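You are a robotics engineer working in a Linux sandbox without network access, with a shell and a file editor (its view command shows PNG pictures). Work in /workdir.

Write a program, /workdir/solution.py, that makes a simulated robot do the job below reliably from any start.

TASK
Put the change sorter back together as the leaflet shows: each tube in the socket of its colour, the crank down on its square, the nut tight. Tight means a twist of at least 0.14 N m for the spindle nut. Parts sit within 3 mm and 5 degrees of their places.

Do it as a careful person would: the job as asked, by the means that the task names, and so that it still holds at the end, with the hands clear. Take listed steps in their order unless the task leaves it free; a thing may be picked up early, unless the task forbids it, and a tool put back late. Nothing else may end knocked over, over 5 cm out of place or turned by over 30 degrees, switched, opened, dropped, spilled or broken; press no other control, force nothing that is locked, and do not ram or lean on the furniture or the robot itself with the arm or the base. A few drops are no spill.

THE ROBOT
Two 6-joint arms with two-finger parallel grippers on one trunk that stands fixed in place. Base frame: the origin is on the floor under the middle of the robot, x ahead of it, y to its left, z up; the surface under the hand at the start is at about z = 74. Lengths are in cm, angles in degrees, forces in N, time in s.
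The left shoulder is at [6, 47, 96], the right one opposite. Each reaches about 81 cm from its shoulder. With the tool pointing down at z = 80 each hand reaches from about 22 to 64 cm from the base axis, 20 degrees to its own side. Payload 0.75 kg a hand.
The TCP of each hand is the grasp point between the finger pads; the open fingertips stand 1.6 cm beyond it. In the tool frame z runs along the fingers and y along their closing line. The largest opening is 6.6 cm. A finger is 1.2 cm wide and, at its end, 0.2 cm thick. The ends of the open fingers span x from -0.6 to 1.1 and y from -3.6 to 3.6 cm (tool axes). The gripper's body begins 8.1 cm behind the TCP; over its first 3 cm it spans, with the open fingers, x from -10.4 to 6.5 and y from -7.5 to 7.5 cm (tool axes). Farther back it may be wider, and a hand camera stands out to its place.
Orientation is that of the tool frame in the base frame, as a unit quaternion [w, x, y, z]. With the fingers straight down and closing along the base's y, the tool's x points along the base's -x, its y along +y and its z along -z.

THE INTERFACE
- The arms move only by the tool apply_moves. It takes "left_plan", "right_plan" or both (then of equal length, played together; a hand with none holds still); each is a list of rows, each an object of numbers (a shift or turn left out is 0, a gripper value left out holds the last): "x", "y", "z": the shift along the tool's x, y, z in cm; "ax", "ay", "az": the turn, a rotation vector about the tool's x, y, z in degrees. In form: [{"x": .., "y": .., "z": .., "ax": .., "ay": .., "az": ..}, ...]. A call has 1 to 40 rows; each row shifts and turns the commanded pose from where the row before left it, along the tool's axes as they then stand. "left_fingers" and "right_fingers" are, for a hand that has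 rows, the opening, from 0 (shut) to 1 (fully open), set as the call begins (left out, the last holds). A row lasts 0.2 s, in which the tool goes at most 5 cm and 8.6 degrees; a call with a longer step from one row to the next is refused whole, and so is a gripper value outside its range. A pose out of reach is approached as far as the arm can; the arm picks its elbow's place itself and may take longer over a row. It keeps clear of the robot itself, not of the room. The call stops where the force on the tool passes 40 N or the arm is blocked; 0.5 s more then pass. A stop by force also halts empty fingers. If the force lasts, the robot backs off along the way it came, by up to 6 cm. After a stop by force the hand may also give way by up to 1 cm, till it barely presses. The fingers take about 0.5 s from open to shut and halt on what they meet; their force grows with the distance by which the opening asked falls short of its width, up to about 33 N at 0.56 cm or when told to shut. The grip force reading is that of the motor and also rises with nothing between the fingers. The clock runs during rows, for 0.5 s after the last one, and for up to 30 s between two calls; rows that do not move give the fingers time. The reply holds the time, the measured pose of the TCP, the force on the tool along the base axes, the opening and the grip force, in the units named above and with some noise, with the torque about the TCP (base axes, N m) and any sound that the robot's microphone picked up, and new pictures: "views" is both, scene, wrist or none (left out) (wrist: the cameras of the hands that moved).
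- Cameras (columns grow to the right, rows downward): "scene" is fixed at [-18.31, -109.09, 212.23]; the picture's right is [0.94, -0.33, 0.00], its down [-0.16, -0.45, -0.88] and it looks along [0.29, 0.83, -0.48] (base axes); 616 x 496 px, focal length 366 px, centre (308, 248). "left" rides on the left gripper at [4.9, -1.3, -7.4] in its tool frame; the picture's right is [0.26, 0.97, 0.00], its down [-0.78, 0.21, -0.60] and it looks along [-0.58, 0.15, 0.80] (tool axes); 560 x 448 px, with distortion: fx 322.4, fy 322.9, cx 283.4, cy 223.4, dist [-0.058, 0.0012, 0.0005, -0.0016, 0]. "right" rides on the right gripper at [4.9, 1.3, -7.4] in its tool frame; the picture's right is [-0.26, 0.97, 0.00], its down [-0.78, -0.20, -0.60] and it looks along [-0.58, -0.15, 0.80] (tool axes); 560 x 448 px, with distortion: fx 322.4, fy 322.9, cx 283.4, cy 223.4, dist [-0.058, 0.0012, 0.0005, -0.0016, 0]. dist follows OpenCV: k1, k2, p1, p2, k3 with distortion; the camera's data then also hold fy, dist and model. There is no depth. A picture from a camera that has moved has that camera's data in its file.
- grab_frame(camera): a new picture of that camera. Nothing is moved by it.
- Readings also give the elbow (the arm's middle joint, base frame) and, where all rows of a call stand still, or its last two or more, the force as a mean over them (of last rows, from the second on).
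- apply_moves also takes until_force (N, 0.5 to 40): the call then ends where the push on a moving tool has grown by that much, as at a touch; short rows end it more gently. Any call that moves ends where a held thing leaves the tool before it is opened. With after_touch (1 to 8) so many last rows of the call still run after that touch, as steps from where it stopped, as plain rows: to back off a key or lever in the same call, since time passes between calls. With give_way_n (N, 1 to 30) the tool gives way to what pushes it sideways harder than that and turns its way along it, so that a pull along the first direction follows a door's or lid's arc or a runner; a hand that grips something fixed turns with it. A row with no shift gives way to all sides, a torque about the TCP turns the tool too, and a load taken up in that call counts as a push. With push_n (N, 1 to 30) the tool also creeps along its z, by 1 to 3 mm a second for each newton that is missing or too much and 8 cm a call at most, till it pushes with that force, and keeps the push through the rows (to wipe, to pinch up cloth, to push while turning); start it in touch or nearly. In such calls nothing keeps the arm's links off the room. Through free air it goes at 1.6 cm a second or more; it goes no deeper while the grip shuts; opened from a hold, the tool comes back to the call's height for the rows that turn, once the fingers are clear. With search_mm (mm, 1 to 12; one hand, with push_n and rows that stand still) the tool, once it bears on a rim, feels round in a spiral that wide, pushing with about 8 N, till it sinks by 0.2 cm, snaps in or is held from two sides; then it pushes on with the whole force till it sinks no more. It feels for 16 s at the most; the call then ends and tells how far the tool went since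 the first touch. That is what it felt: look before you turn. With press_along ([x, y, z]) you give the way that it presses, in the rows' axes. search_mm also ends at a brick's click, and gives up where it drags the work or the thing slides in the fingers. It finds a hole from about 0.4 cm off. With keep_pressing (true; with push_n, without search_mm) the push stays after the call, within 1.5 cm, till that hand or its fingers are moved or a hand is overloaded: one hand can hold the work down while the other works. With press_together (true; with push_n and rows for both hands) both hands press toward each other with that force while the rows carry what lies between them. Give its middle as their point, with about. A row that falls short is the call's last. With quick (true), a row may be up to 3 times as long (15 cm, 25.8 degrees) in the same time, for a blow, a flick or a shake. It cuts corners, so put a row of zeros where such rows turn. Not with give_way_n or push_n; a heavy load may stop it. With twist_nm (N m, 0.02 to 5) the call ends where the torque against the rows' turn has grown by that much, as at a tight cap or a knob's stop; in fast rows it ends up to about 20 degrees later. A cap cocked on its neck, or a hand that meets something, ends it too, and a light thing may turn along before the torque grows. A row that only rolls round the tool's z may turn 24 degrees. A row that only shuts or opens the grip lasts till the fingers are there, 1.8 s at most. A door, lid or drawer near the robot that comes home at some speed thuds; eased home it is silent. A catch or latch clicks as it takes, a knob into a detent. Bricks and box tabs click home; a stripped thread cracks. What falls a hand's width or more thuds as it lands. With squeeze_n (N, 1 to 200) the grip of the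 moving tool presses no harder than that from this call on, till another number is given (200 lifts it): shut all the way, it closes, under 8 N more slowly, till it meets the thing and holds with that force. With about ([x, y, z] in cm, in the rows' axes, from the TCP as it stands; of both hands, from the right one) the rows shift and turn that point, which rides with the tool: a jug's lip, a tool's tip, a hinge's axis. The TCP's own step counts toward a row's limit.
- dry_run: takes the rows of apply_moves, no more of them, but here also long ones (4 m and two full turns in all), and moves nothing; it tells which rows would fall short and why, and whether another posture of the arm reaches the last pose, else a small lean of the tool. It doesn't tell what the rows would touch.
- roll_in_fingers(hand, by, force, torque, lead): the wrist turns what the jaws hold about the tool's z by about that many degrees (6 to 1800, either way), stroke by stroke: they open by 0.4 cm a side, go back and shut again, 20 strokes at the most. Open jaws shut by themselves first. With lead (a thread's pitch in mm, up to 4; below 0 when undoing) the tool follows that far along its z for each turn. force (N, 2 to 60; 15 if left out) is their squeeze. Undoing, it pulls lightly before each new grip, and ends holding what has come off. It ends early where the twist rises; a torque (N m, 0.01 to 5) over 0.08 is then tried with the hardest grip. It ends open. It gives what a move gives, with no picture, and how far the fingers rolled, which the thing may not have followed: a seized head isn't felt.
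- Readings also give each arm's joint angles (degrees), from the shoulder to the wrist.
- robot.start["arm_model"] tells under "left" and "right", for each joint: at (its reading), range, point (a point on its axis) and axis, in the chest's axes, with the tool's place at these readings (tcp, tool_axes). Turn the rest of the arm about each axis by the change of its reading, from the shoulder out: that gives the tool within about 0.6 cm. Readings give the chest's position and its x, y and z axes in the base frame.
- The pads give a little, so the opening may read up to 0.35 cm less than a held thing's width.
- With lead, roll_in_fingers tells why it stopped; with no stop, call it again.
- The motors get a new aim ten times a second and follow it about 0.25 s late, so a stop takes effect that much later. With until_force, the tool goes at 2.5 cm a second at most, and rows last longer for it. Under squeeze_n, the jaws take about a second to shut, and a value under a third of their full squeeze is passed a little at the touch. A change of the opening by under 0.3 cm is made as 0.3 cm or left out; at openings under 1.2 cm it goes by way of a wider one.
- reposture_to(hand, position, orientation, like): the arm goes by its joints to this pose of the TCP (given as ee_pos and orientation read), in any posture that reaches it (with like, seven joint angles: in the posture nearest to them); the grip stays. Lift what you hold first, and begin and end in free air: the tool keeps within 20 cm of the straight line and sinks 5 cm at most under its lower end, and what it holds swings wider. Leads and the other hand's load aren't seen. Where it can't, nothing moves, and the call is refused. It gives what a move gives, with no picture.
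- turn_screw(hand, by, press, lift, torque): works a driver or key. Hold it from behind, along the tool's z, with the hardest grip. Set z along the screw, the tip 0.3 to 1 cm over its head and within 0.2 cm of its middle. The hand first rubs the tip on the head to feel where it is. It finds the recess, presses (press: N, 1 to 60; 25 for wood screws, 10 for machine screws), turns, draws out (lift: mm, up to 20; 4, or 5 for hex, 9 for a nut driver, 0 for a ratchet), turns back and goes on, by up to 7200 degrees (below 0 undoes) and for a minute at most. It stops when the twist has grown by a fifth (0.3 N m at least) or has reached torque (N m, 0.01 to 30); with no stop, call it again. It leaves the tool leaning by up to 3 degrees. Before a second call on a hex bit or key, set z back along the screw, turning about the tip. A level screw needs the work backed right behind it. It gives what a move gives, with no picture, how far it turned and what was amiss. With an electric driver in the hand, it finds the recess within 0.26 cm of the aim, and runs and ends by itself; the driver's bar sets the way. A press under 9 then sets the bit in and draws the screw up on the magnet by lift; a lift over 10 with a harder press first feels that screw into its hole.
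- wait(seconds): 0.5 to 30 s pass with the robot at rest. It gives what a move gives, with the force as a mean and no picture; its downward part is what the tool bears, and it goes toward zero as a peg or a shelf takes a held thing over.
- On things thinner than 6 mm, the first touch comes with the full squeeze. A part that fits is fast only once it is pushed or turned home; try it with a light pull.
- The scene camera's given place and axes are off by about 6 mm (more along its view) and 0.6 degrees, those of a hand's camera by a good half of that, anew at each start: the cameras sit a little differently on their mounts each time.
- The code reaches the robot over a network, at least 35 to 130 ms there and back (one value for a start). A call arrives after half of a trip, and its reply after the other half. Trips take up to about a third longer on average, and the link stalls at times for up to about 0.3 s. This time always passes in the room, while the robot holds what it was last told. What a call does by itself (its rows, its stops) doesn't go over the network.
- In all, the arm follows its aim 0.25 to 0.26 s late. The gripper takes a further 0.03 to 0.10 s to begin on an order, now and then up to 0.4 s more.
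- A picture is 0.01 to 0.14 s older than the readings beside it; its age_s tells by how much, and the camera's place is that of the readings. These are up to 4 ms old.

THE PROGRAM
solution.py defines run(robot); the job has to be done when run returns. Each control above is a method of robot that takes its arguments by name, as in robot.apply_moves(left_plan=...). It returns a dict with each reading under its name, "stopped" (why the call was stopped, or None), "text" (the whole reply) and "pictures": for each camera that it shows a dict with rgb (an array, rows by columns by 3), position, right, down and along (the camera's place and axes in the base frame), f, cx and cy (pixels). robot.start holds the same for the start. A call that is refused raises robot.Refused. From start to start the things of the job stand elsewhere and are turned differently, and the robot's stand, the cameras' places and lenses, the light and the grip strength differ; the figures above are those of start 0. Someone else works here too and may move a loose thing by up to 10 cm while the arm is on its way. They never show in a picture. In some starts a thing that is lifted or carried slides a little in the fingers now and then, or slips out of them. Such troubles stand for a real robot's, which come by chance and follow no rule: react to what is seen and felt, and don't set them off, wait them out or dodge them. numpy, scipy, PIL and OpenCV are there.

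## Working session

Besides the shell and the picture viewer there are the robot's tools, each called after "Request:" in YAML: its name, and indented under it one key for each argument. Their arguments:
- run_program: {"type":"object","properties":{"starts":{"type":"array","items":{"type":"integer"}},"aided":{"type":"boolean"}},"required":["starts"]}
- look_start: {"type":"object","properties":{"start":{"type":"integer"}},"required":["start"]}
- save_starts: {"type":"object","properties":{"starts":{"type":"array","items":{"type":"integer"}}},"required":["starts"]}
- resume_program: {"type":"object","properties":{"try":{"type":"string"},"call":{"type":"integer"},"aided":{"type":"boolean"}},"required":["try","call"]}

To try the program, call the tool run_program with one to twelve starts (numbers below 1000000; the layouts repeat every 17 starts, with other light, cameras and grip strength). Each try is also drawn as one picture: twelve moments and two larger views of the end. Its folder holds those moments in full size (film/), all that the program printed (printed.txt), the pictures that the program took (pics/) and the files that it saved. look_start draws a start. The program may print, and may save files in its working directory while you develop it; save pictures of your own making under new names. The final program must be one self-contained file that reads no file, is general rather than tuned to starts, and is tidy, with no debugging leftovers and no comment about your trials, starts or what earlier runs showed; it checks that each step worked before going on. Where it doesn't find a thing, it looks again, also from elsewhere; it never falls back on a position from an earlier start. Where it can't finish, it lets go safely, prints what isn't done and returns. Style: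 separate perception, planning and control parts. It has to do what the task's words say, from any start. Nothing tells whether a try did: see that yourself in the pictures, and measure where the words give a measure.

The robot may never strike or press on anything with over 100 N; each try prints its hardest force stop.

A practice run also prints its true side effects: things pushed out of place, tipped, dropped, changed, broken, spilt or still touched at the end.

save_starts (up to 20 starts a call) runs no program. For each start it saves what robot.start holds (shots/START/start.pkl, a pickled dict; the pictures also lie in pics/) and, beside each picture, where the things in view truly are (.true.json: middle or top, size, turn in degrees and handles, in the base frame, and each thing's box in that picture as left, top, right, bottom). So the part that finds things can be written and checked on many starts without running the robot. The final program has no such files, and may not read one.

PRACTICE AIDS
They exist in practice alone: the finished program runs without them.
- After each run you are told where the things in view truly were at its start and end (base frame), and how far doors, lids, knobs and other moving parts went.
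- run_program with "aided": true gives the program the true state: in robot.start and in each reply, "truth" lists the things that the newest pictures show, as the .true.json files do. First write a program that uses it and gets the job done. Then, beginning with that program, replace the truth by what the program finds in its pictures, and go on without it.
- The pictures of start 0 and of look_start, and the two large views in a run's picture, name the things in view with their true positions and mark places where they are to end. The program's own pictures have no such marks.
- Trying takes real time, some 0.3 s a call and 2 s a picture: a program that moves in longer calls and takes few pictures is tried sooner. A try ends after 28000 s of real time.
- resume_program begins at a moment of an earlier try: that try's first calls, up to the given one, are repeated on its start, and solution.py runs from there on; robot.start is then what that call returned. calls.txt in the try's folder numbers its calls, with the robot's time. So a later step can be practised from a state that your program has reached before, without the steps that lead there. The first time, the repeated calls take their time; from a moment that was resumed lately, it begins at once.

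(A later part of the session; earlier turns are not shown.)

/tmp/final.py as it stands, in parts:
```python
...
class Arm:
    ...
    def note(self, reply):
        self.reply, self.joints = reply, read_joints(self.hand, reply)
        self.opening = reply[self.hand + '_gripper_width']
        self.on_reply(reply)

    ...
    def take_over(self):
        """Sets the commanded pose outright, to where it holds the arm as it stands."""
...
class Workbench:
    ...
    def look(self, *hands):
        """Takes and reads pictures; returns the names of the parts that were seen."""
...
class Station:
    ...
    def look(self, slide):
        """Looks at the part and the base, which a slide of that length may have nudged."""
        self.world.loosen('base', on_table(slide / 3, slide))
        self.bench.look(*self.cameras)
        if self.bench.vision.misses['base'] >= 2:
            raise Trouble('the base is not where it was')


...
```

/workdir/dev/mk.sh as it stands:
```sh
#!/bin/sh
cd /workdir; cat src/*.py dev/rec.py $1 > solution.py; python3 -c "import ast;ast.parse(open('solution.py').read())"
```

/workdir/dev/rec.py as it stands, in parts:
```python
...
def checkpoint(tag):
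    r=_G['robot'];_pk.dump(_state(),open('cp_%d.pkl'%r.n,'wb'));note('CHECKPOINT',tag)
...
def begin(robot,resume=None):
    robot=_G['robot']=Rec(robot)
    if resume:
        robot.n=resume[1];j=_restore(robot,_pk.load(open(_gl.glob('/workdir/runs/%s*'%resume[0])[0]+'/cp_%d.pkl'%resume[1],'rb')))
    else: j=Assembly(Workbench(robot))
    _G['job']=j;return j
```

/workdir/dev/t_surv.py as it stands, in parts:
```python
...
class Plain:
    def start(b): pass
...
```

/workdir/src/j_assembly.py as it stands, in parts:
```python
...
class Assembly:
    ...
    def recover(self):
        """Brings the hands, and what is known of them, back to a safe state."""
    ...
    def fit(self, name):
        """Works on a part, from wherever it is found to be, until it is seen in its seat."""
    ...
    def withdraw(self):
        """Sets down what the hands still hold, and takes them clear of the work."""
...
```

View /workdir/v/a.png

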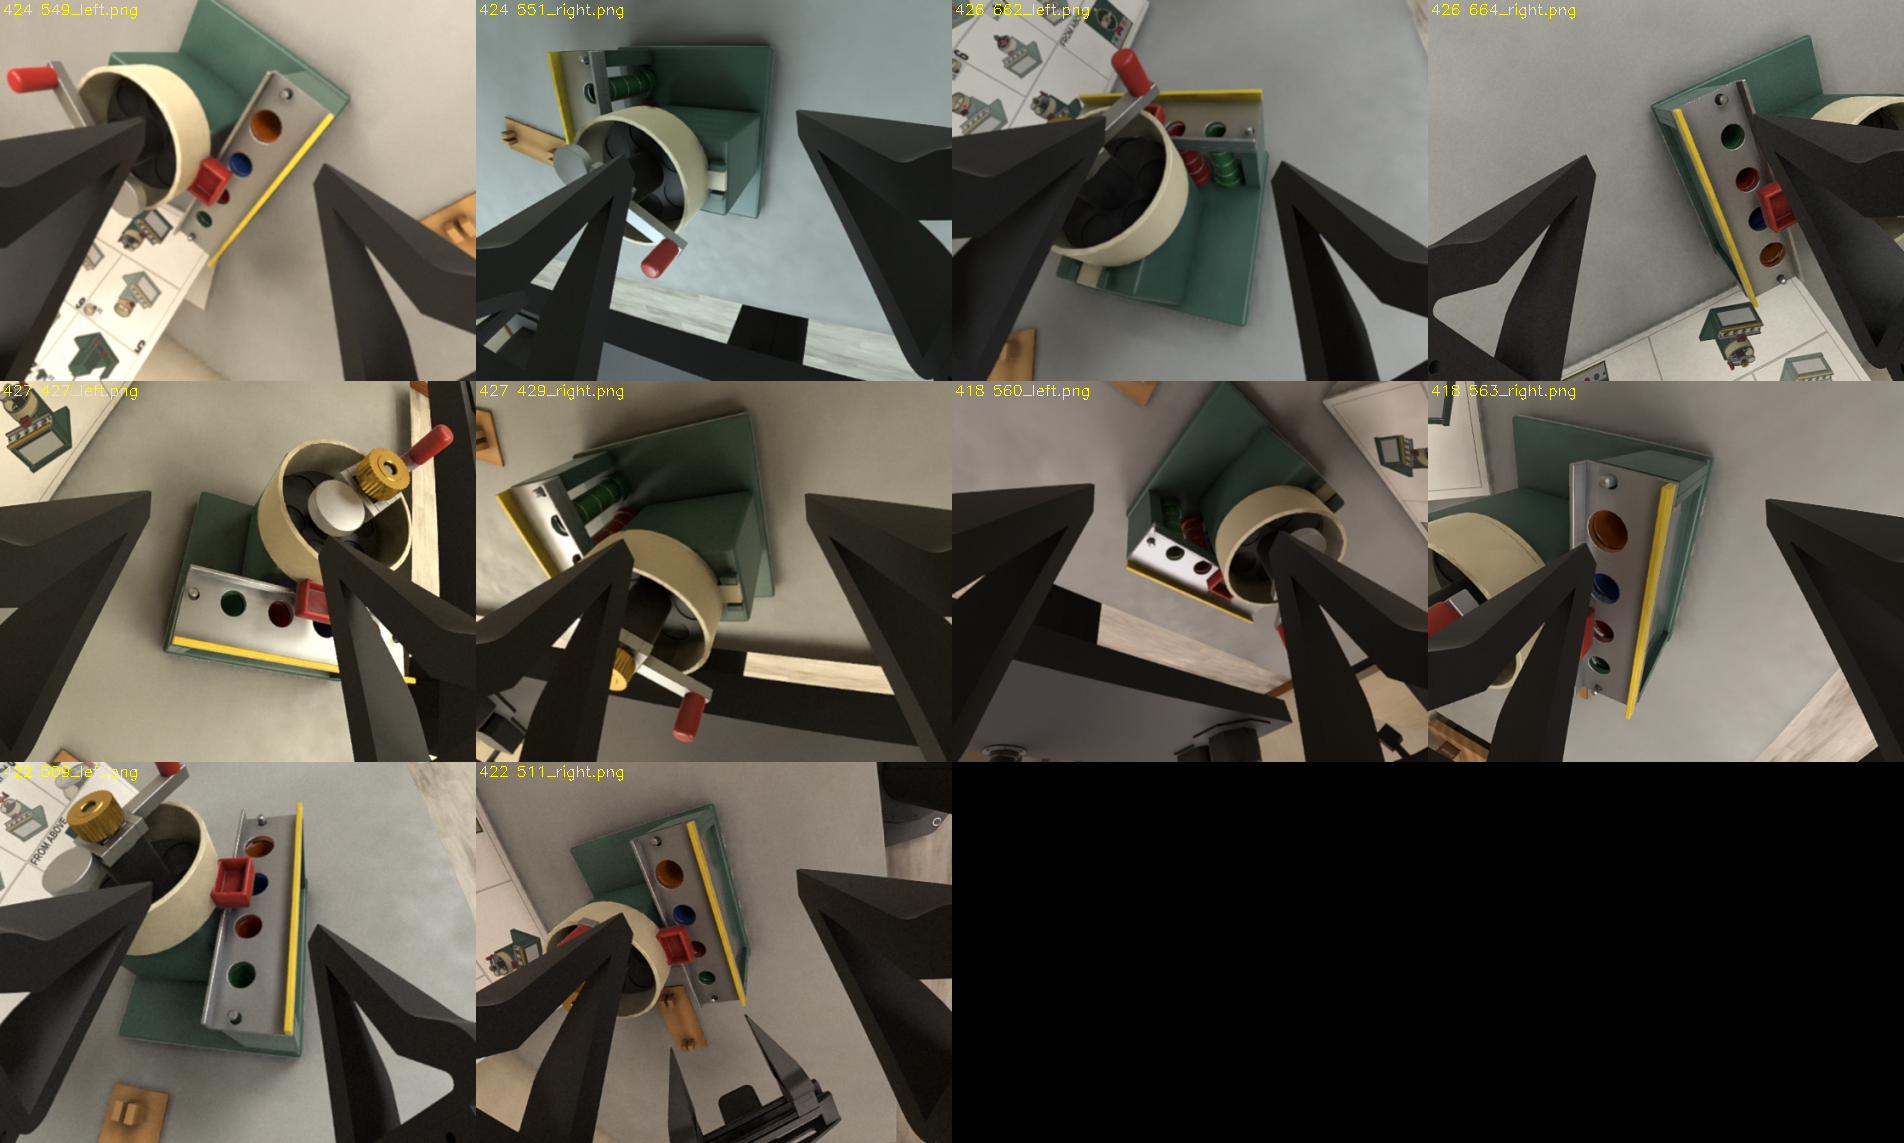

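```bash
cd /workdir; for s in 413 414 417 418; do echo == $s; sed -n '/done rail/,/done bowl/p' runs/064_start$s/log.txt | grep -v -E "CHECKPOINT|station" | cut -c1-150; done; echo; sed -n '/done bowl/,/done disc/p' runs/064_start413/log.txt | grep -v -E "CHECKPOINT|station" | cut -c1-150; sed -n '/surveyed/,/done quarter/p' runs/064_start421/log.txt | cut -c1-150
```

```text
== 413
157  359 pick bowl right 1.83 lean 0 tip 0 table
165  383 grip bowl 0.17 0.34 [0.01 0.00 -0.20 | -0.0 0.2 0.0]
172  395 home bowl [0.25 0.12 -0.01 | 0.2 -0.5 -0.2]
175  399 released bowl True [0.18 0.08 -0.00 | 0.0 -0.0 -0.5] True
175  399 pick bowl right 1.83 lean 25 tip 0 base
182  412 grip bowl 0.23 0.34 [-0.07 -0.00 -0.02 | 0.0 -0.1 0.0]
192  438 aimed bowl [0.05 -0.00 7.58 | -0.2 -0.2 -0.0]
194  442 landed bowl 0 [0.12 -0.11 6.43 | -0.6 -0.6 -0.4] -0.82 True
196  445 lower bowl [0.09 0.53 5.25 | 1.1 0.6 -0.2]
198  448 lower bowl [0.13 0.66 5.03 | 1.6 1.1 -0.1]
198  448 trouble in seat the bowl jams
199  451 trouble the bowl jams
208  470 aimed bowl [0.01 0.04 7.87 | -0.0 0.1 0.1]
210  474 landed bowl 0 [0.05 0.23 7.33 | 0.6 0.4 -0.5] 0.08 False
214  479 aimed bowl [-0.06 -0.01 7.63 | 0.1 -0.2 -0.2]
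216  482 landed bowl 1 [-0.10 -0.08 7.33 | -0.3 0.3 -0.6] 0.08 False
219  487 aimed bowl [-0.12 -0.05 7.82 | -0.2 0.2 0.2]
221  490 landed bowl 2 [-0.10 0.19 7.31 | -0.0 0.2 0.2] 0.06 False
224  494 aimed bowl [-0.05 -0.10 7.72 | 0.1 0.1 -1.0]
226  498 landed bowl 3 [-0.21 -0.13 7.32 | -0.2 0.3 -1.0] 0.07 False
229  502 aimed bowl [0.36 0.16 7.72 | 0.1 0.0 0.7]
231  506 landed bowl 4 [0.25 -0.01 6.41 | -0.9 -0.2 1.5] -0.84 True
233  509 lower bowl [0.08 0.07 3.83 | -0.1 -0.1 0.2]
235  512 lower bowl [0.01 -0.03 1.68 | 0.0 0.4 -0.1]
236  514 aimed bowl [0.02 0.07 1.30 | 0.1 0.1 2.1]
238  517 landed bowl 0 [0.06 -0.05 0.05 | 0.0 0.1 -0.2] -0.64 True
239  519 home bowl [0.07 -0.08 0.06 | -0.2 -0.1 0.1]
242  524 released bowl True [0.04 -0.06 0.06 | 0.1 -0.1 -0.2] True
== 414
164  382 pick bowl right 4.90 lean 45 tip 0 base
172  398 grip bowl 0.38 0.34 [0.00 -0.00 -0.05 | 0.0 0.1 -0.0]
182  422 aimed bowl [-0.05 -0.01 7.52 | 0.1 -0.4 0.1]
184  425 landed bowl 0 [0.07 -0.08 6.15 | -0.4 -0.8 0.2] -1.10 True
186  429 lower bowl [-0.19 0.05 5.51 | 1.2 1.6 -0.4]
188  432 lower bowl [-0.29 0.11 5.40 | 1.1 0.9 -0.1]
188  432 trouble in seat the bowl jams
189  435 trouble the bowl jams
197  446 aimed bowl [-0.10 -0.21 7.75 | -0.2 -0.1 0.3]
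199  449 landed bowl 0 [0.16 -0.01 6.21 | -0.2 0.1 0.2] -1.04 True
201  452 lower bowl [0.04 0.08 3.62 | -0.3 0.6 -0.4]
203  456 lower bowl [-0.01 -0.02 1.38 | -0.6 0.4 -1.1]
204  457 aimed bowl [0.01 -0.04 1.09 | -0.2 -0.1 2.1]
206  461 landed bowl 0 [0.10 -0.04 0.07 | 0.0 0.3 0.2] -0.62 True
207  463 home bowl [0.07 0.13 0.06 | 0.3 -0.1 0.1]
210  468 released bowl True [-0.00 0.05 0.02 | 0.1 0.3 -0.2] True
== 417
160  373 pick bowl right 3.25 lean 35 tip 0 base
167  388 grip bowl 0.26 0.34 [-0.03 0.00 0.08 | 0.0 -0.0 0.0]
175  410 trouble the right arm was stopped (stopped in row 3 (right hand): the held thing left the tool; the commanded pose is now the measured one)
177  411 lose bowl
185  438 found bowl base [50.22  2.79 12.1 ] z [-0.05 -0.04  1.  ] yaw -57.01 1.50
185  438 pick bowl left 2.43 lean 30 tip 0 base
192  469 grip bowl 0.27 0.34 [-0.18 -0.00 0.02 | -0.0 0.0 0.0]
201  487 aimed bowl [0.01 -0.12 7.51 | -0.2 0.0 -0.0]
203  490 landed bowl 0 [-0.25 -0.10 6.83 | 0.2 1.1 -0.3] -0.42 True
205  493 aimed bowl [0.09 0.02 7.44 | 0.1 -0.3 0.0]
207  496 landed bowl 0 [0.15 0.02 6.52 | 0.4 1.0 -0.4] -0.30 True
209  500 lower bowl [0.25 0.08 4.55 | -0.1 -1.7 -0.1]
211  503 lower bowl [-0.48 0.19 2.24 | 0.2 -4.3 0.2]
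213  506 aimed bowl [-0.22 0.17 1.13 | -0.1 0.5 2.4]
215  510 landed bowl 0 [-0.08 0.13 0.37 | 2.6 4.2 0.8] -0.32 False
218  514 aimed bowl [0.09 0.06 1.17 | 0.1 -0.3 -1.6]
220  517 landed bowl 1 [0.06 -0.01 0.11 | 0.4 -0.4 0.7] -0.58 True
221  519 home bowl [-0.02 -0.06 0.04 | -0.2 -0.1 -0.1]
224  524 released bowl True [-0.04 -0.04 0.02 | -0.2 -0.2 0.2] True
== 418
165  385 pick bowl right 3.11 lean 35 tip 0 base
173  398 grip bowl 0.29 0.34 [-0.16 0.00 0.04 | 0.0 -0.1 0.0]
182  420 aimed bowl [0.09 -0.04 7.78 | 0.1 -0.1 0.1]
184  423 landed bowl 0 [0.15 -0.03 6.42 | -0.1 -0.4 0.0] -0.83 True
186  427 lower bowl [-0.34 -0.03 5.41 | 0.6 1.0 0.1]
188  430 lower bowl [-0.48 -0.09 5.14 | 1.2 1.3 0.3]
188  430 trouble in seat the bowl jams
189  433 trouble the bowl jams
196  442 aimed bowl [-0.02 0.08 7.80 | -0.0 0.2 -0.1]
198  446 landed bowl 0 [0.17 0.07 6.49 | -0.2 -0.4 -0.3] -0.76 True
200  449 lower bowl [-0.29 -0.07 5.48 | 0.5 1.1 -0.0]
202  452 lower bowl [-0.45 -0.09 5.33 | 1.0 1.7 -0.1]
202  452 trouble in seat the bowl jams
203  455 trouble the bowl jams
211  466 aimed bowl [0.13 -0.05 7.47 | -0.1 -0.3 -0.2]
213  469 landed bowl 0 [0.17 -0.09 6.28 | -0.4 -0.5 -0.1] -0.97 True
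215  472 lower bowl [-0.00 0.06 3.85 | -0.5 0.2 -0.3]
217  476 lower bowl [0.02 -0.04 1.68 | -0.2 0.7 0.1]
218  477 aimed bowl [-0.01 0.05 1.31 | 0.4 0.1 1.9]
220  481 landed bowl 0 [-0.02 0.00 0.13 | 0.5 -0.7 0.1] -0.56 True
221  483 home bowl [-0.01 0.01 0.07 | -0.0 -0.1 0.1]
224  487 released bowl True [-0.01 0.05 0.02 | 0.2 0.1 -1.2] True

242  524 pick disc right 2.20 lean 25 tip 0 base
249  537 grip disc 3.13 3.05 [-0.07 -0.00 0.03 | -0.0 -0.3 -0.0]
256  550 aimed disc [0.06 0.06 7.33 | 0.3 -0.1 -0.1]
258  554 landed disc 0 [0.06 -0.07 6.15 | -0.5 -0.5 -0.1] -0.67 True
260  557 lower disc [0.03 0.15 5.61 | -1.0 -0.3 0.0]
262  561 lower disc [0.03 0.17 5.60 | -1.3 -0.1 -0.0]
262  561 trouble in seat the disc jams
263  563 trouble the disc jams
271  574 aimed disc [0.05 0.03 7.41 | 0.1 -0.1 0.1]
273  578 landed disc 0 [-0.11 0.21 6.78 | 0.2 -0.5 0.1] -0.04 False
277  583 aimed disc [0.06 0.02 7.29 | 0.0 -0.2 -0.4]
279  587 landed disc 1 [0.03 -0.04 6.08 | -0.4 -0.2 -0.4] -0.74 True
281  590 lower disc [0.00 0.17 5.57 | -0.4 0.1 -0.0]
283  593 lower disc [0.02 -0.05 3.37 | -2.5 0.7 0.2]
285  596 lower disc [0.07 -0.02 1.10 | 0.4 -0.2 0.1]
286  599 home disc [0.02 -0.06 0.13 | 0.0 -0.1 -0.1]
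289  603 released disc True [0.06 -0.02 0.10 | 0.1 0.1 0.5] True
 17   41 CHECKPOINT surveyed
 17   41 facing [45.6   5.31] -82.94 3.23
 17   41 facing [45.6   5.31] -82.94 3.23
 17   41 pick quarter tube left 14.52 lean 50 tip 0 base
 24   85 grip quarter tube 2.78 2.91 [-0.07 0.00 -0.12 | -0.0 -0.1 -0.0]
 26   87 station quarter tube base left 3.62 0.00
 31  105 CHECKPOINT hover quarter tube
 32  107 aimed quarter tube [0.11 -0.18 1.58 | -2.8 -5.3 0.6]
 32  107 trouble in seat the left hand cannot reach far enough
 33  108 trouble the left hand cannot reach far enough
 35  110 facing [45.57  5.25] -83.19 3.23
 35  110 station quarter tube base left 4.04 0.00
 39  118 CHECKPOINT hover quarter tube
 41  122 aimed quarter tube [0.23 -0.26 1.61 | -2.4 -5.7 -0.2]
 43  125 landed quarter tube 0 [0.02 0.03 0.09 | 0.1 -2.5 0.1] -0.94 True
 44  128 home quarter tube [0.07 -0.00 0.06 | -0.4 0.0 0.4]
 47  132 released quarter tube True [0.02 -0.02 0.00 | 0.0 0.2 0.0] True
 47  132 CHECKPOINT done quarter tube
```

```bash
cd /workdir; ls runs/065_start428; head -c 1200 runs/065_start428/calls.txt; echo; ls runs/065_start428/pics | head -8; cat runs/065_start428/pics/$(ls runs/065_start428/pics | grep json | sed -n 5p) | head -c 900; cat dev/final.py
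```

```text
calls.txt
film
film.png
pics
printed.txt
solution.py
1 0.8 s reposture_to
2 1.7 s reposture_to
3 2.5 s apply_moves
4 8.8 s apply_moves
5 12.4 s apply_moves
6 13.3 s apply_moves
7 18.0 s apply_moves
8 18.9 s apply_moves
9 23.0 s apply_moves
10 23.9 s apply_moves
11 29.8 s apply_moves
12 33.0 s apply_moves
13 33.9 s apply_moves
14 38.3 s apply_moves
15 39.1 s apply_moves
16 42.2 s apply_moves
17 43.1 s apply_moves
18 64.5 s apply_moves
19 65.4 s apply_moves
20 67.9 s apply_moves
21 68.8 s apply_moves
22 71.1 s apply_moves
23 72.7 s apply_moves
24 74.2 s apply_moves
25 76.0 s apply_moves
26 76.9 s apply_moves
27 81.5 s apply_moves
28 86.8 s apply_moves
29 87.7 s apply_moves
30 91.2 s apply_moves
31 92.1 s apply_moves
32 94.3 s apply_moves
33 95.5 s apply_moves
34 98.4 s apply_moves
35 99.3 s apply_moves
36 101.5 s apply_moves
37 102.9 s apply_moves
38 105.5 s apply_moves
39 106.3 s apply_moves
40 113.6 s apply_moves
41 114.5 s apply_moves
42 117.0 s apply_moves
43 117.8 s apply_moves
44 119.9 s apply_moves
45 121.2 s apply_moves
46 122.9 s apply_moves
47 124.4 s apply_moves
48 126.3 s apply_moves
49 127.2 s apply_moves
50 133.0 s apply_moves
51 139.2 s apply_moves
52 145.9 s apply_moves
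53 146.7 s apply_moves
54 150.2 s apply_moves
55 1
000_left.json
000_left.png
000_right.json
000_right.png
000_scene.json
000_scene.png
003_left.json
003_left.png
{"position": [27.16, -13.64, 109.82], "right": [0.2495, 0.9682, -0.0206], "down": [0.7842, -0.1895, 0.5909], "along": [0.5681, -0.1635, -0.8065], "f": 322.4, "cx": 283.4, "cy": 223.4, "fy": 322.9, "dist": [-0.058, 0.0012, 0.0005, -0.0016, 0], "model": "radial", "age_s": 0.114}"""builds the final solution.py: src without the dev notes"""
import glob,re,ast,sys
s=''.join(open(f).read() for f in sorted(glob.glob('/workdir/src/*.py')))
s=re.sub(r'(?m)^\s*(note|checkpoint)\(.*\)\n','',s) if False else ''.join(l for l in s.splitlines(True) if not re.match(r'\s*(note\(|checkpoint\(|self\.log\b)',l))
s=re.sub(r"except Trouble as trouble:\n(?!\s*print)","except Trouble:\n",s)
s=re.sub(r'\n\n+(# =+\n# )',r'\n\n\n\1',s)
ast.parse(s);open(sys.argv[1] if sys.argv[1:] else '/workdir/solution.py','w').write(s)
```

```bash
cd /workdir; cat > dev/e28.py <<'EOF'
# dev: full job with logs; resumes
RESUME={}
def run(robot):
    try:
        if robot.start['clock']>5:
            import re
            r,n,todo=RESUME[int(re.search(r'start(\d+)',_os.getcwd()).group(1))]
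            j=begin(robot,(r,n));j.bench.vision.searches={}
            for a in j.bench.arms.values(): a.take_over()
            j.recover()
            if j.bench.vision.searches: j.bench.look('right')
            try:
                for n in todo: j.fit(n);checkpoint('done '+n)
            except (Trouble,Defeat) as e: note('TROUBLE',e)
            j.withdraw()
        else:
            undone=begin(robot).run();note('UNDONE',undone);print('undone',undone)
    except Exception: note(_tb.format_exc());print('CRASH')
EOF
sh dev/mk.sh dev/e28.py
```

```text
(no output)
```

Request:
run_program:
  starts: [429,430,431,432,433,434,435,436,437,438,439,440]

```text
start 429: the program ran to its end; ended at 1356 s after 481 calls; force stops 0; side effects: none; picture: runs/066_start429/film.png
truly, at the start (base frame, cm): change sorter base middle [46.5, 0.8, 83.5], turned -173.0 degrees; dime tube middle [36.4, 36.2, 77.7], turned -144.0 degrees; penny tube middle [30.2, -2.9, 77.7], turned -97.0 degrees; nickel tube middle [36.2, 30.6, 77.7], turned 151.0 degrees; quarter tube middle [34.2, 15.2, 77.7], turned 10.0 degrees; front shield middle [58.6, 29.2, 78.2], turned -61.0 degrees; coin rail middle [43.7, 26.0, 74.8], turned 80.0 degrees; hopper bowl middle [51.8, -23.5, 75.9], turned -51.0 degrees; pocket disc middle [46.2, -43.9, 76.7], turned 15.0 degrees; hand crank middle [31.9, -25.3, 75.6], turned -116.0 degrees; spindle nut middle [57.2, -40.7, 74.7], turned -107.0 degrees
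truly, at the end (base frame, cm): change sorter base middle [46.5, 0.8, 83.5], turned -173.0 degrees; dime tube middle [51.4, 6.8, 79.7], turned -19.0 degrees; penny tube middle [47.8, 6.3, 79.7], turned -108.0 degrees; nickel tube middle [44.2, 5.8, 79.7], turned -36.0 degrees; quarter tube middle [40.3, 5.3, 79.7], turned 122.0 degrees; front shield middle [45.5, 8.6, 79.8], turned 7.0 degrees; coin rail middle [45.8, 6.8, 84.6], turned -173.0 degrees; hopper bowl middle [46.7, -0.6, 87.7], turned -173.0 degrees; pocket disc middle [46.8, -1.0, 89.0], turned 143.0 degrees; hand crank middle [47.3, -0.2, 92.5], turned 53.0 degrees; spindle nut middle [46.8, -0.9, 92.5], turned 55.0 degrees
While fitting the crank: there was no grasp for it.
undone []

start 430: the program ran to its end; ended at 1357 s after 535 calls; force stops 0; side effects: none; picture: runs/066_start430/film.png
truly, at the start (base frame, cm): change sorter base middle [46.8, -5.0, 83.5], turned -90.0 degrees; dime tube middle [42.0, 7.7, 77.7], turned -76.0 degrees; penny tube middle [33.1, -6.9, 77.7], turned 59.0 degrees; nickel tube middle [29.7, 0.4, 77.7], turned 13.0 degrees; quarter tube middle [44.9, 42.1, 77.7], turned -72.0 degrees; front shield middle [46.3, 19.0, 78.2], turned -110.0 degrees; coin rail middle [35.5, 16.7, 74.8], turned -83.0 degrees; hopper bowl middle [56.9, -27.3, 75.9], turned 56.0 degrees; pocket disc middle [59.3, -46.1, 76.7], turned 177.0 degrees; hand crank middle [31.3, -21.5, 75.6], turned 55.0 degrees; spindle nut middle [42.0, -31.4, 74.7], turned -11.0 degrees; shield stand middle [46.4, 19.0, 75.1], turned -110.0 degrees
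truly, at the end (base frame, cm): change sorter base middle [54.9, -9.8, 83.5], turned -94.0 degrees; dime tube middle [50.0, -3.9, 79.7], turned -79.0 degrees; penny tube middle [49.8, -7.4, 79.7], turned 40.0 degrees; nickel tube middle [49.5, -11.1, 79.7], turned -48.0 degrees; quarter tube middle [49.3, -15.1, 79.7], turned 162.0 degrees; front shield middle [47.0, -9.2, 79.8], turned -94.0 degrees; coin rail middle [48.9, -9.3, 84.6], turned -94.0 degrees; hopper bowl middle [56.3, -9.9, 87.7], turned -94.0 degrees; pocket disc middle [56.6, -9.8, 89.0], turned 133.0 degrees; hand crank middle [56.0, -10.3, 92.5], turned -137.0 degrees; spindle nut middle [56.6, -9.9, 92.5], turned 129.0 degrees
While fitting the quarter tube: the base is not where it was.
undone []

start 431: the program ran to its end; ended at 1537 s after 690 calls; force stops 0; side effects: none; picture: runs/066_start431/film.png
truly, at the start (base frame, cm): change sorter base middle [56.8, 0.0, 83.5], turned -90.0 degrees; dime tube middle [43.4, -10.4, 77.7], turned -178.0 degrees; penny tube middle [49.9, 38.5, 77.7], turned 105.0 degrees; nickel tube middle [79.7, 30.7, 77.7], turned 90.0 degrees; quarter tube middle [44.3, 8.5, 77.7], turned 69.0 degrees; front shield middle [62.0, 24.8, 78.2], turned -102.0 degrees; coin rail middle [46.1, 24.2, 74.8], turned -47.0 degrees; hopper bowl middle [57.0, -21.1, 75.9], turned -86.0 degrees; pocket disc middle [48.0, -39.8, 76.7], turned -18.0 degrees; hand crank middle [42.3, -29.5, 75.6], turned 169.0 degrees; spindle nut middle [39.1, -5.3, 74.7], turned 161.0 degrees; shield stand middle [62.1, 24.8, 75.1], turned -102.0 degrees
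truly, at the end (base frame, cm): change sorter base middle [56.8, 0.0, 83.5], turned -90.0 degrees; dime tube middle [51.5, 5.6, 79.7], turned 121.0 degrees; penny tube middle [51.5, 2.0, 79.7], turned 177.0 degrees; nickel tube middle [51.5, -1.6, 79.7], turned 75.0 degrees; quarter tube middle [51.5, -5.6, 79.7], turned 97.0 degrees; front shield middle [48.9, -0.1, 79.8], turned -90.0 degrees; coin rail middle [50.6, 0.1, 84.6], turned -90.0 degrees; hopper bowl middle [58.0, 0.0, 87.7], turned -90.0 degrees; pocket disc middle [58.6, 0.0, 89.0], turned -69.0 degrees; hand crank middle [57.8, -0.4, 92.5], turned -155.0 degrees; spindle nut middle [58.5, 0.0, 92.5], turned 152.0 degrees
undone []

start 432: the program ran to its end; ended at 1239 s after 483 calls; force stops 0; side effects: none; picture: runs/066_start432/film.png
truly, at the start (base frame, cm): change sorter base middle [46.0, 2.3, 83.5], turned -86.0 degrees; dime tube middle [29.9, 31.3, 77.7], turned 167.0 degrees; penny tube middle [51.0, 29.9, 77.7], turned -18.0 degrees; nickel tube middle [32.1, 21.6, 77.7], turned -146.0 degrees; quarter tube middle [50.6, 43.5, 77.7], turned -39.0 degrees; front shield middle [62.1, 26.9, 78.2], turned -64.0 degrees; coin rail middle [42.3, 25.4, 74.8], turned -94.0 degrees; hopper bowl middle [41.8, -20.8, 75.9], turned 121.0 degrees; pocket disc middle [59.7, -34.0, 76.7], turned 85.0 degrees; hand crank middle [36.6, -37.0, 75.6], turned -76.0 degrees; spindle nut middle [28.9, -6.1, 74.7], turned 80.0 degrees
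truly, at the end (base frame, cm): change sorter base middle [46.0, 2.3, 83.5], turned -86.0 degrees; dime tube middle [40.4, 7.6, 79.7], turned -114.0 degrees; penny tube middle [40.6, 4.1, 79.7], turned 0.0 degrees; nickel tube middle [40.8, 0.3, 79.7], turned 117.0 degrees; quarter tube middle [41.1, -3.5, 79.7], turned -161.0 degrees; coin rail middle [39.8, 2.0, 84.6], turned -86.0 degrees; hopper bowl middle [47.2, 2.4, 87.7], turned -87.0 degrees; pocket disc middle [47.8, 2.5, 89.0], turned 46.0 degrees; hand crank middle [48.3, 3.2, 92.5], turned 49.0 degrees; spindle nut middle [47.7, 2.5, 92.5], turned 163.0 degrees
undone []

start 433: the program ran to its end; ended at 385 s after 192 calls; force stops 0; side effects: sorter shield is still touched; picture: runs/066_start433/film.png
truly, at the start (base frame, cm): change sorter base middle [56.6, -4.2, 83.5], turned -112.0 degrees; dime tube middle [42.5, 19.1, 77.7], turned -168.0 degrees; penny tube middle [50.3, 36.9, 77.7], turned 16.0 degrees; nickel tube middle [33.2, 23.4, 77.7], turned 123.0 degrees; quarter tube middle [61.1, 25.5, 77.7], turned -97.0 degrees; front shield middle [68.1, 18.1, 78.2], turned -95.0 degrees; coin rail middle [36.6, 1.6, 74.8], turned -72.0 degrees; hopper bowl middle [58.9, -37.9, 75.9], turned 150.0 degrees; pocket disc middle [37.9, -35.8, 76.7], turned -169.0 degrees; hand crank middle [34.7, -17.3, 75.6], turned 97.0 degrees; spindle nut middle [40.3, -25.9, 74.7], turned -167.0 degrees
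truly, at the end (base frame, cm): change sorter base middle [56.5, -4.2, 83.5], turned -112.0 degrees; dime tube middle [53.7, 3.0, 79.7], turned -41.0 degrees; penny tube middle [52.4, -0.3, 79.7], turned 84.0 degrees; nickel tube middle [51.0, -3.8, 79.7], turned 5.0 degrees; quarter tube middle [49.4, -7.4, 79.7], turned -103.0 degrees; front shield middle [59.3, 34.7, 86.2], turned 78.0 degrees; coin rail middle [36.6, 1.6, 74.8], turned -72.0 degrees; hopper bowl middle [58.9, -37.9, 75.9], turned 150.0 degrees; pocket disc middle [37.9, -35.8, 76.7], turned -169.0 degrees; hand crank middle [34.7, -17.3, 75.6], turned 97.0 degrees; spindle nut middle [40.3, -25.9, 74.7], turned -167.0 degrees; shield stand middle [68.1, 18.2, 75.1], turned -92.0 degrees; leaflet middle [86.0, -25.8, 87.3], turned -90.0 degrees
While fitting the shield: the left hand cannot reach far enough.
While fitting the shield: the left hand cannot reach far enough.
While fitting the shield: the left hand cannot reach far enough.
While fitting the shield: the left hand cannot reach far enough.
While fitting the shield: the left hand cannot reach far enough.
While fitting the shield: the left hand cannot reach far enough.
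While fitting the shield: the left hand cannot reach far enough.
While fitting the shield: the left hand cannot reach far enough.
While fitting the shield: the left hand cannot reach far enough.
While fitting the shield: the left hand cannot reach far enough.
While fitting the shield: the left hand cannot reach far enough.
While fitting the shield: the left hand cannot reach far enough.
While fitting the shield: the left hand cannot reach far enough.
While fitting the shield: the left hand cannot reach far enough.
While fitting the shield: the left hand cannot reach far enough.
While fitting the shield: the left hand cannot reach far enough.
Stopped: the shield could not be fitted.
While clearing the hands: the left hand cannot reach far enough.
While clearing the hands: the left hand cannot reach far enough.
While clearing the hands: the left hand cannot reach far enough.
undone ['shield', 'rail', 'bowl', 'disc', 'crank', 'nut']

start 434: the program ran to its end; ended at 1128 s after 448 calls; force stops 0; side effects: none; picture: runs/066_start434/film.png
truly, at the start (base frame, cm): change sorter base middle [49.1, 1.9, 83.5], turned -45.0 degrees; dime tube middle [61.8, 18.6, 77.7], turned -48.0 degrees; penny tube middle [30.7, 13.4, 77.7], turned -175.0 degrees; nickel tube middle [28.1, 18.5, 77.7], turned -120.0 degrees; quarter tube middle [28.8, 5.7, 77.7], turned -121.0 degrees; front shield middle [55.1, 28.2, 78.2], turned -90.0 degrees; coin rail middle [42.9, 25.3, 74.8], turned 126.0 degrees; hopper bowl middle [52.7, -21.0, 75.9], turned -103.0 degrees; pocket disc middle [51.5, -46.1, 76.7], turned 33.0 degrees; hand crank middle [39.6, -24.7, 75.6], turned -86.0 degrees; spindle nut middle [50.3, -32.4, 74.7], turned -156.0 degrees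; shield stand middle [55.2, 28.2, 75.1], turned -90.0 degrees
truly, at the end (base frame, cm): change sorter base middle [49.0, 1.9, 83.5], turned -46.0 degrees; dime tube middle [41.3, 2.2, 79.7], turned -48.0 degrees; penny tube middle [43.8, -0.3, 79.7], turned 169.0 degrees; nickel tube middle [46.4, -3.0, 79.7], turned 152.0 degrees; quarter tube middle [49.1, -5.8, 79.7], turned -75.0 degrees; front shield middle [43.3, -3.5, 79.8], turned -46.0 degrees; coin rail middle [44.6, -2.3, 84.6], turned -46.0 degrees; hopper bowl middle [49.9, 2.7, 87.7], turned -46.0 degrees; pocket disc middle [50.3, 3.2, 89.0], turned 143.0 degrees; hand crank middle [50.9, 3.8, 92.5], turned 53.0 degrees; spindle nut middle [50.2, 3.1, 92.5], turned 0.0 degrees
undone []

start 435: the program ran to its end; ended at 1357 s after 559 calls; force stops 0; side effects: none; picture: runs/066_start435/film.png
truly, at the start (base frame, cm): change sorter base middle [50.5, -0.3, 83.5], turned -86.0 degrees; dime tube middle [35.7, 6.1, 77.7], turned 157.0 degrees; penny tube middle [40.9, -16.4, 77.7], turned 82.0 degrees; nickel tube middle [37.0, 10.9, 77.7], turned 72.0 degrees; quarter tube middle [35.5, 22.6, 77.7], turned 106.0 degrees; front shield middle [54.2, 21.3, 78.2], turned -84.0 degrees; coin rail middle [44.7, 22.3, 74.8], turned 84.0 degrees; hopper bowl middle [53.0, -21.0, 75.9], turned -76.0 degrees; pocket disc middle [56.4, -36.2, 76.7], turned -63.0 degrees; hand crank middle [39.8, -37.4, 75.6], turned 79.0 degrees; spindle nut middle [33.4, -12.3, 74.7], turned -180.0 degrees; shield stand middle [54.4, 21.3, 75.1], turned -84.0 degrees
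truly, at the end (base frame, cm): change sorter base middle [50.5, -0.3, 83.5], turned -86.0 degrees; dime tube middle [44.9, 5.0, 79.7], turned 133.0 degrees; penny tube middle [45.1, 1.3, 79.7], turned 111.0 degrees; front shield middle [42.6, -0.9, 79.8], turned -86.0 degrees; coin rail middle [44.5, -0.8, 84.6], turned -86.0 degrees; hopper bowl middle [51.7, -0.2, 87.7], turned -87.0 degrees; pocket disc middle [52.2, -0.2, 89.0], turned 47.0 degrees; hand crank middle [51.5, -0.9, 92.5], turned -133.0 degrees; spindle nut middle [52.2, -0.2, 92.5], turned -50.0 degrees
undone []

start 436: the program ran to its end; ended at 1360 s after 545 calls; force stops 0; side effects: none; picture: runs/066_start436/film.png
truly, at the start (base frame, cm): change sorter base middle [53.7, 2.8, 83.5], turned -105.0 degrees; dime tube middle [38.2, 28.2, 77.7], turned 53.0 degrees; penny tube middle [36.2, 3.9, 77.7], turned -118.0 degrees; nickel tube middle [40.2, 20.7, 77.7], turned 72.0 degrees; quarter tube middle [43.3, 32.7, 77.7], turned -23.0 degrees; front shield middle [72.1, 24.3, 78.2], turned -110.0 degrees; coin rail middle [50.3, 25.4, 74.8], turned -93.0 degrees; hopper bowl middle [52.0, -24.5, 75.9], turned -8.0 degrees; pocket disc middle [58.2, -42.8, 76.7], turned 4.0 degrees; hand crank middle [36.4, -14.0, 75.6], turned 17.0 degrees; spindle nut middle [48.0, -35.7, 74.7], turned 126.0 degrees
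truly, at the end (base frame, cm): change sorter base middle [53.7, 2.8, 83.5], turned -105.0 degrees; dime tube middle [50.0, 9.5, 79.7], turned -105.0 degrees; penny tube middle [49.0, 6.1, 79.7], turned -87.0 degrees; nickel tube middle [48.1, 2.5, 79.7], turned -39.0 degrees; quarter tube middle [47.2, -1.3, 79.7], turned -159.0 degrees; front shield middle [46.1, 4.8, 79.8], turned -105.0 degrees; coin rail middle [47.7, 4.4, 84.6], turned -105.0 degrees; hopper bowl middle [54.9, 2.4, 87.7], turned -103.0 degrees; pocket disc middle [55.3, 2.4, 89.0], turned -29.0 degrees; hand crank middle [55.8, 3.1, 92.5], turned 61.0 degrees
While fitting the rail: the left arm was stopped (stopped in row 5 (left hand): the held thing left the tool; the commanded pose is now the measured one).
While fitting the nut: the right arm was stopped (stopped in row 6 (right hand): the held thing left the tool; the commanded pose is now the measured one).
undone []

start 437: the program ran to its end; ended at 1234 s after 503 calls; force stops 0; side effects: none; picture: runs/066_start437/film.png
truly, at the start (base frame, cm): change sorter base middle [54.9, 11.9, 83.5], turned -112.0 degrees; dime tube middle [33.5, 39.8, 77.7], turned 34.0 degrees; penny tube middle [35.8, 25.6, 77.7], turned -10.0 degrees; nickel tube middle [35.4, 30.7, 77.7], turned -52.0 degrees; quarter tube middle [37.8, 15.4, 77.7], turned -177.0 degrees; front shield middle [66.5, 37.0, 78.2], turned -115.0 degrees; coin rail middle [45.9, 40.0, 74.8], turned -115.0 degrees; hopper bowl middle [51.0, -14.8, 75.9], turned -81.0 degrees; pocket disc middle [50.3, -30.0, 76.7], turned -46.0 degrees; hand crank middle [38.7, -12.4, 75.6], turned 101.0 degrees; spindle nut middle [45.4, -4.4, 74.7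], turned -94.0 degrees; shield stand middle [66.6, 37.0, 75.1], turned -115.0 degrees
truly, at the end (base frame, cm): change sorter base middle [54.9, 11.9, 83.5], turned -112.0 degrees; dime tube middle [52.0, 19.1, 79.7], turned 73.0 degrees; penny tube middle [50.7, 15.7, 79.7], turned 114.0 degrees; nickel tube middle [49.3, 12.3, 79.7], turned 161.0 degrees; quarter tube middle [47.9, 8.7, 79.7], turned 129.0 degrees; front shield middle [47.5, 14.9, 79.8], turned 68.0 degrees; coin rail middle [49.1, 14.2, 84.6], turned -112.0 degrees; hopper bowl middle [56.0, 11.4, 87.7], turned -112.0 degrees; pocket disc middle [56.4, 11.4, 89.0], turned -49.0 degrees; hand crank middle [55.9, 12.0, 92.5], turned 131.0 degrees; spindle nut middle [56.4, 11.3, 92.5], turned -61.0 degrees
undone []

start 438: the program ran to its end; ended at 1272 s after 519 calls; force stops 0; side effects: none; picture: runs/066_start438/film.png
truly, at the start (base frame, cm): change sorter base middle [45.2, 4.8, 83.5], turned -84.0 degrees; dime tube middle [48.9, 19.3, 77.7], turned 114.0 degrees; penny tube middle [37.9, 32.2, 77.7], turned -122.0 degrees; nickel tube middle [33.1, 33.1, 77.7], turned 17.0 degrees; quarter tube middle [59.1, 5.8, 77.7], turned -90.0 degrees; front shield middle [56.9, 29.9, 78.2], turned -103.0 degrees; coin rail middle [46.7, 31.9, 74.8], turned -98.0 degrees; hopper bowl middle [52.4, -20.2, 75.9], turned 89.0 degrees; pocket disc middle [37.2, -36.8, 76.7], turned 68.0 degrees; hand crank middle [30.5, 17.4, 75.6], turned 102.0 degrees; spindle nut middle [40.6, -15.2, 74.7], turned 87.0 degrees; shield stand middle [57.0, 29.9, 75.1], turned -103.0 degrees
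truly, at the end (base frame, cm): change sorter base middle [45.2, 4.8, 83.5], turned -84.0 degrees; dime tube middle [39.3, 9.8, 79.7], turned 61.0 degrees; penny tube middle [39.7, 6.2, 79.7], turned 145.0 degrees; nickel tube middle [40.1, 2.6, 79.7], turned 148.0 degrees; quarter tube middle [40.6, -1.4, 79.7], turned 48.0 degrees; front shield middle [37.4, 3.9, 79.8], turned -84.0 degrees; coin rail middle [39.1, 4.2, 84.6], turned -83.0 degrees; hopper bowl middle [46.4, 5.0, 87.7], turned -84.0 degrees; pocket disc middle [46.9, 5.1, 89.0], turned -145.0 degrees; hand crank middle [46.3, 5.8, 92.5], turned 126.0 degrees; spindle nut middle [46.9, 5.0, 92.5], turned 78.0 degrees
undone []

start 439: the program ran to its end; ended at 1347 s after 589 calls; force stops 0; side effects: none; picture: runs/066_start439/film.png
truly, at the start (base frame, cm): change sorter base middle [54.9, -3.0, 83.5], turned -95.0 degrees; dime tube middle [53.2, 44.3, 77.7], turned -83.0 degrees; penny tube middle [35.7, 40.5, 77.7], turned 107.0 degrees; nickel tube middle [39.1, 9.3, 77.7], turned -42.0 degrees; quarter tube middle [32.2, 13.0, 77.7], turned -52.0 degrees; front shield middle [63.4, 17.5, 78.2], turned -97.0 degrees; coin rail middle [46.2, 24.9, 74.8], turned -69.0 degrees; hopper bowl middle [47.2, -24.5, 75.9], turned -38.0 degrees; pocket disc middle [59.6, -40.9, 76.7], turned -95.0 degrees; hand crank middle [43.3, -43.1, 75.6], turned -43.0 degrees; spindle nut middle [38.5, -6.6, 74.7], turned -63.0 degrees; shield stand middle [63.5, 17.5, 75.1], turned -97.0 degrees
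truly, at the end (base frame, cm): change sorter base middle [54.8, -3.1, 83.5], turned -96.0 degrees; dime tube middle [50.1, 3.1, 79.7], turned -96.0 degrees; penny tube middle [49.8, -0.6, 79.7], turned -141.0 degrees; nickel tube middle [49.3, -4.3, 79.7], turned 25.0 degrees; quarter tube middle [49.0, -8.1, 79.7], turned -42.0 degrees; front shield middle [47.0, -2.2, 79.8], turned -96.0 degrees; coin rail middle [48.7, -2.4, 84.6], turned -96.0 degrees; hopper bowl middle [56.1, -3.3, 87.7], turned -96.0 degrees; pocket disc middle [56.6, -3.3, 89.0], turned 10.0 degrees; hand crank middle [55.8, -3.4, 92.5], turned -169.0 degrees; spindle nut middle [56.5, -3.3, 92.5], turned 28.0 degrees
While fitting the dime tube: the dime tube does not go in.
While fitting the disc: the right arm was stopped (stopped in row 4 (right hand): the held thing left the tool; the commanded pose is now the measured one).
undone []

start 440: the program ran to its end; ended at 1370 s after 554 calls; force stops 0; side effects: none; picture: runs/066_start440/film.png
truly, at the start (base frame, cm): change sorter base middle [50.8, 4.2, 83.5], turned -86.0 degrees; dime tube middle [28.9, 33.2, 77.7], turned 101.0 degrees; penny tube middle [30.4, 27.6, 77.7], turned -73.0 degrees; nickel tube middle [34.2, 43.1, 77.7], turned 43.0 degrees; quarter tube middle [52.4, 32.5, 77.7], turned 154.0 degrees; front shield middle [60.7, 32.6, 78.2], turned -80.0 degrees; coin rail middle [44.2, 30.2, 74.8], turned -87.0 degrees; hopper bowl middle [60.8, -14.8, 75.9], turned 75.0 degrees; pocket disc middle [40.0, -14.6, 76.7], turned -26.0 degrees; hand crank middle [30.5, 3.3, 75.6], turned -89.0 degrees; spindle nut middle [38.3, -36.1, 74.7], turned -60.0 degrees
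truly, at the end (base frame, cm): change sorter base middle [50.8, 4.3, 83.5], turned -86.0 degrees; dime tube middle [45.1, 9.5, 79.7], turned -92.0 degrees; penny tube middle [45.4, 5.8, 79.7], turned -135.0 degrees; nickel tube middle [45.7, 2.3, 79.7], turned -140.0 degrees; quarter tube middle [46.0, -1.6, 79.7], turned 66.0 degrees; front shield middle [42.9, 3.6, 79.8], turned -86.0 degrees; coin rail middle [44.6, 3.9, 84.6], turned -86.0 degrees; hopper bowl middle [52.1, 4.5, 87.7], turned -86.0 degrees; pocket disc middle [52.6, 4.5, 89.0], turned -25.0 degrees; hand crank middle [53.4, 4.2, 92.5], turned -26.0 degrees; spindle nut middle [52.5, 4.4, 92.5], turned 138.0 degrees
While fitting the shield: the left arm was stopped (stopped in row 7 (left hand): the held thing left the tool; the commanded pose is now the measured one).
While fitting the disc: the left arm was stopped (stopped in row 6 (left hand): the held thing left the tool; the commanded pose is now the measured one).
undone []
```

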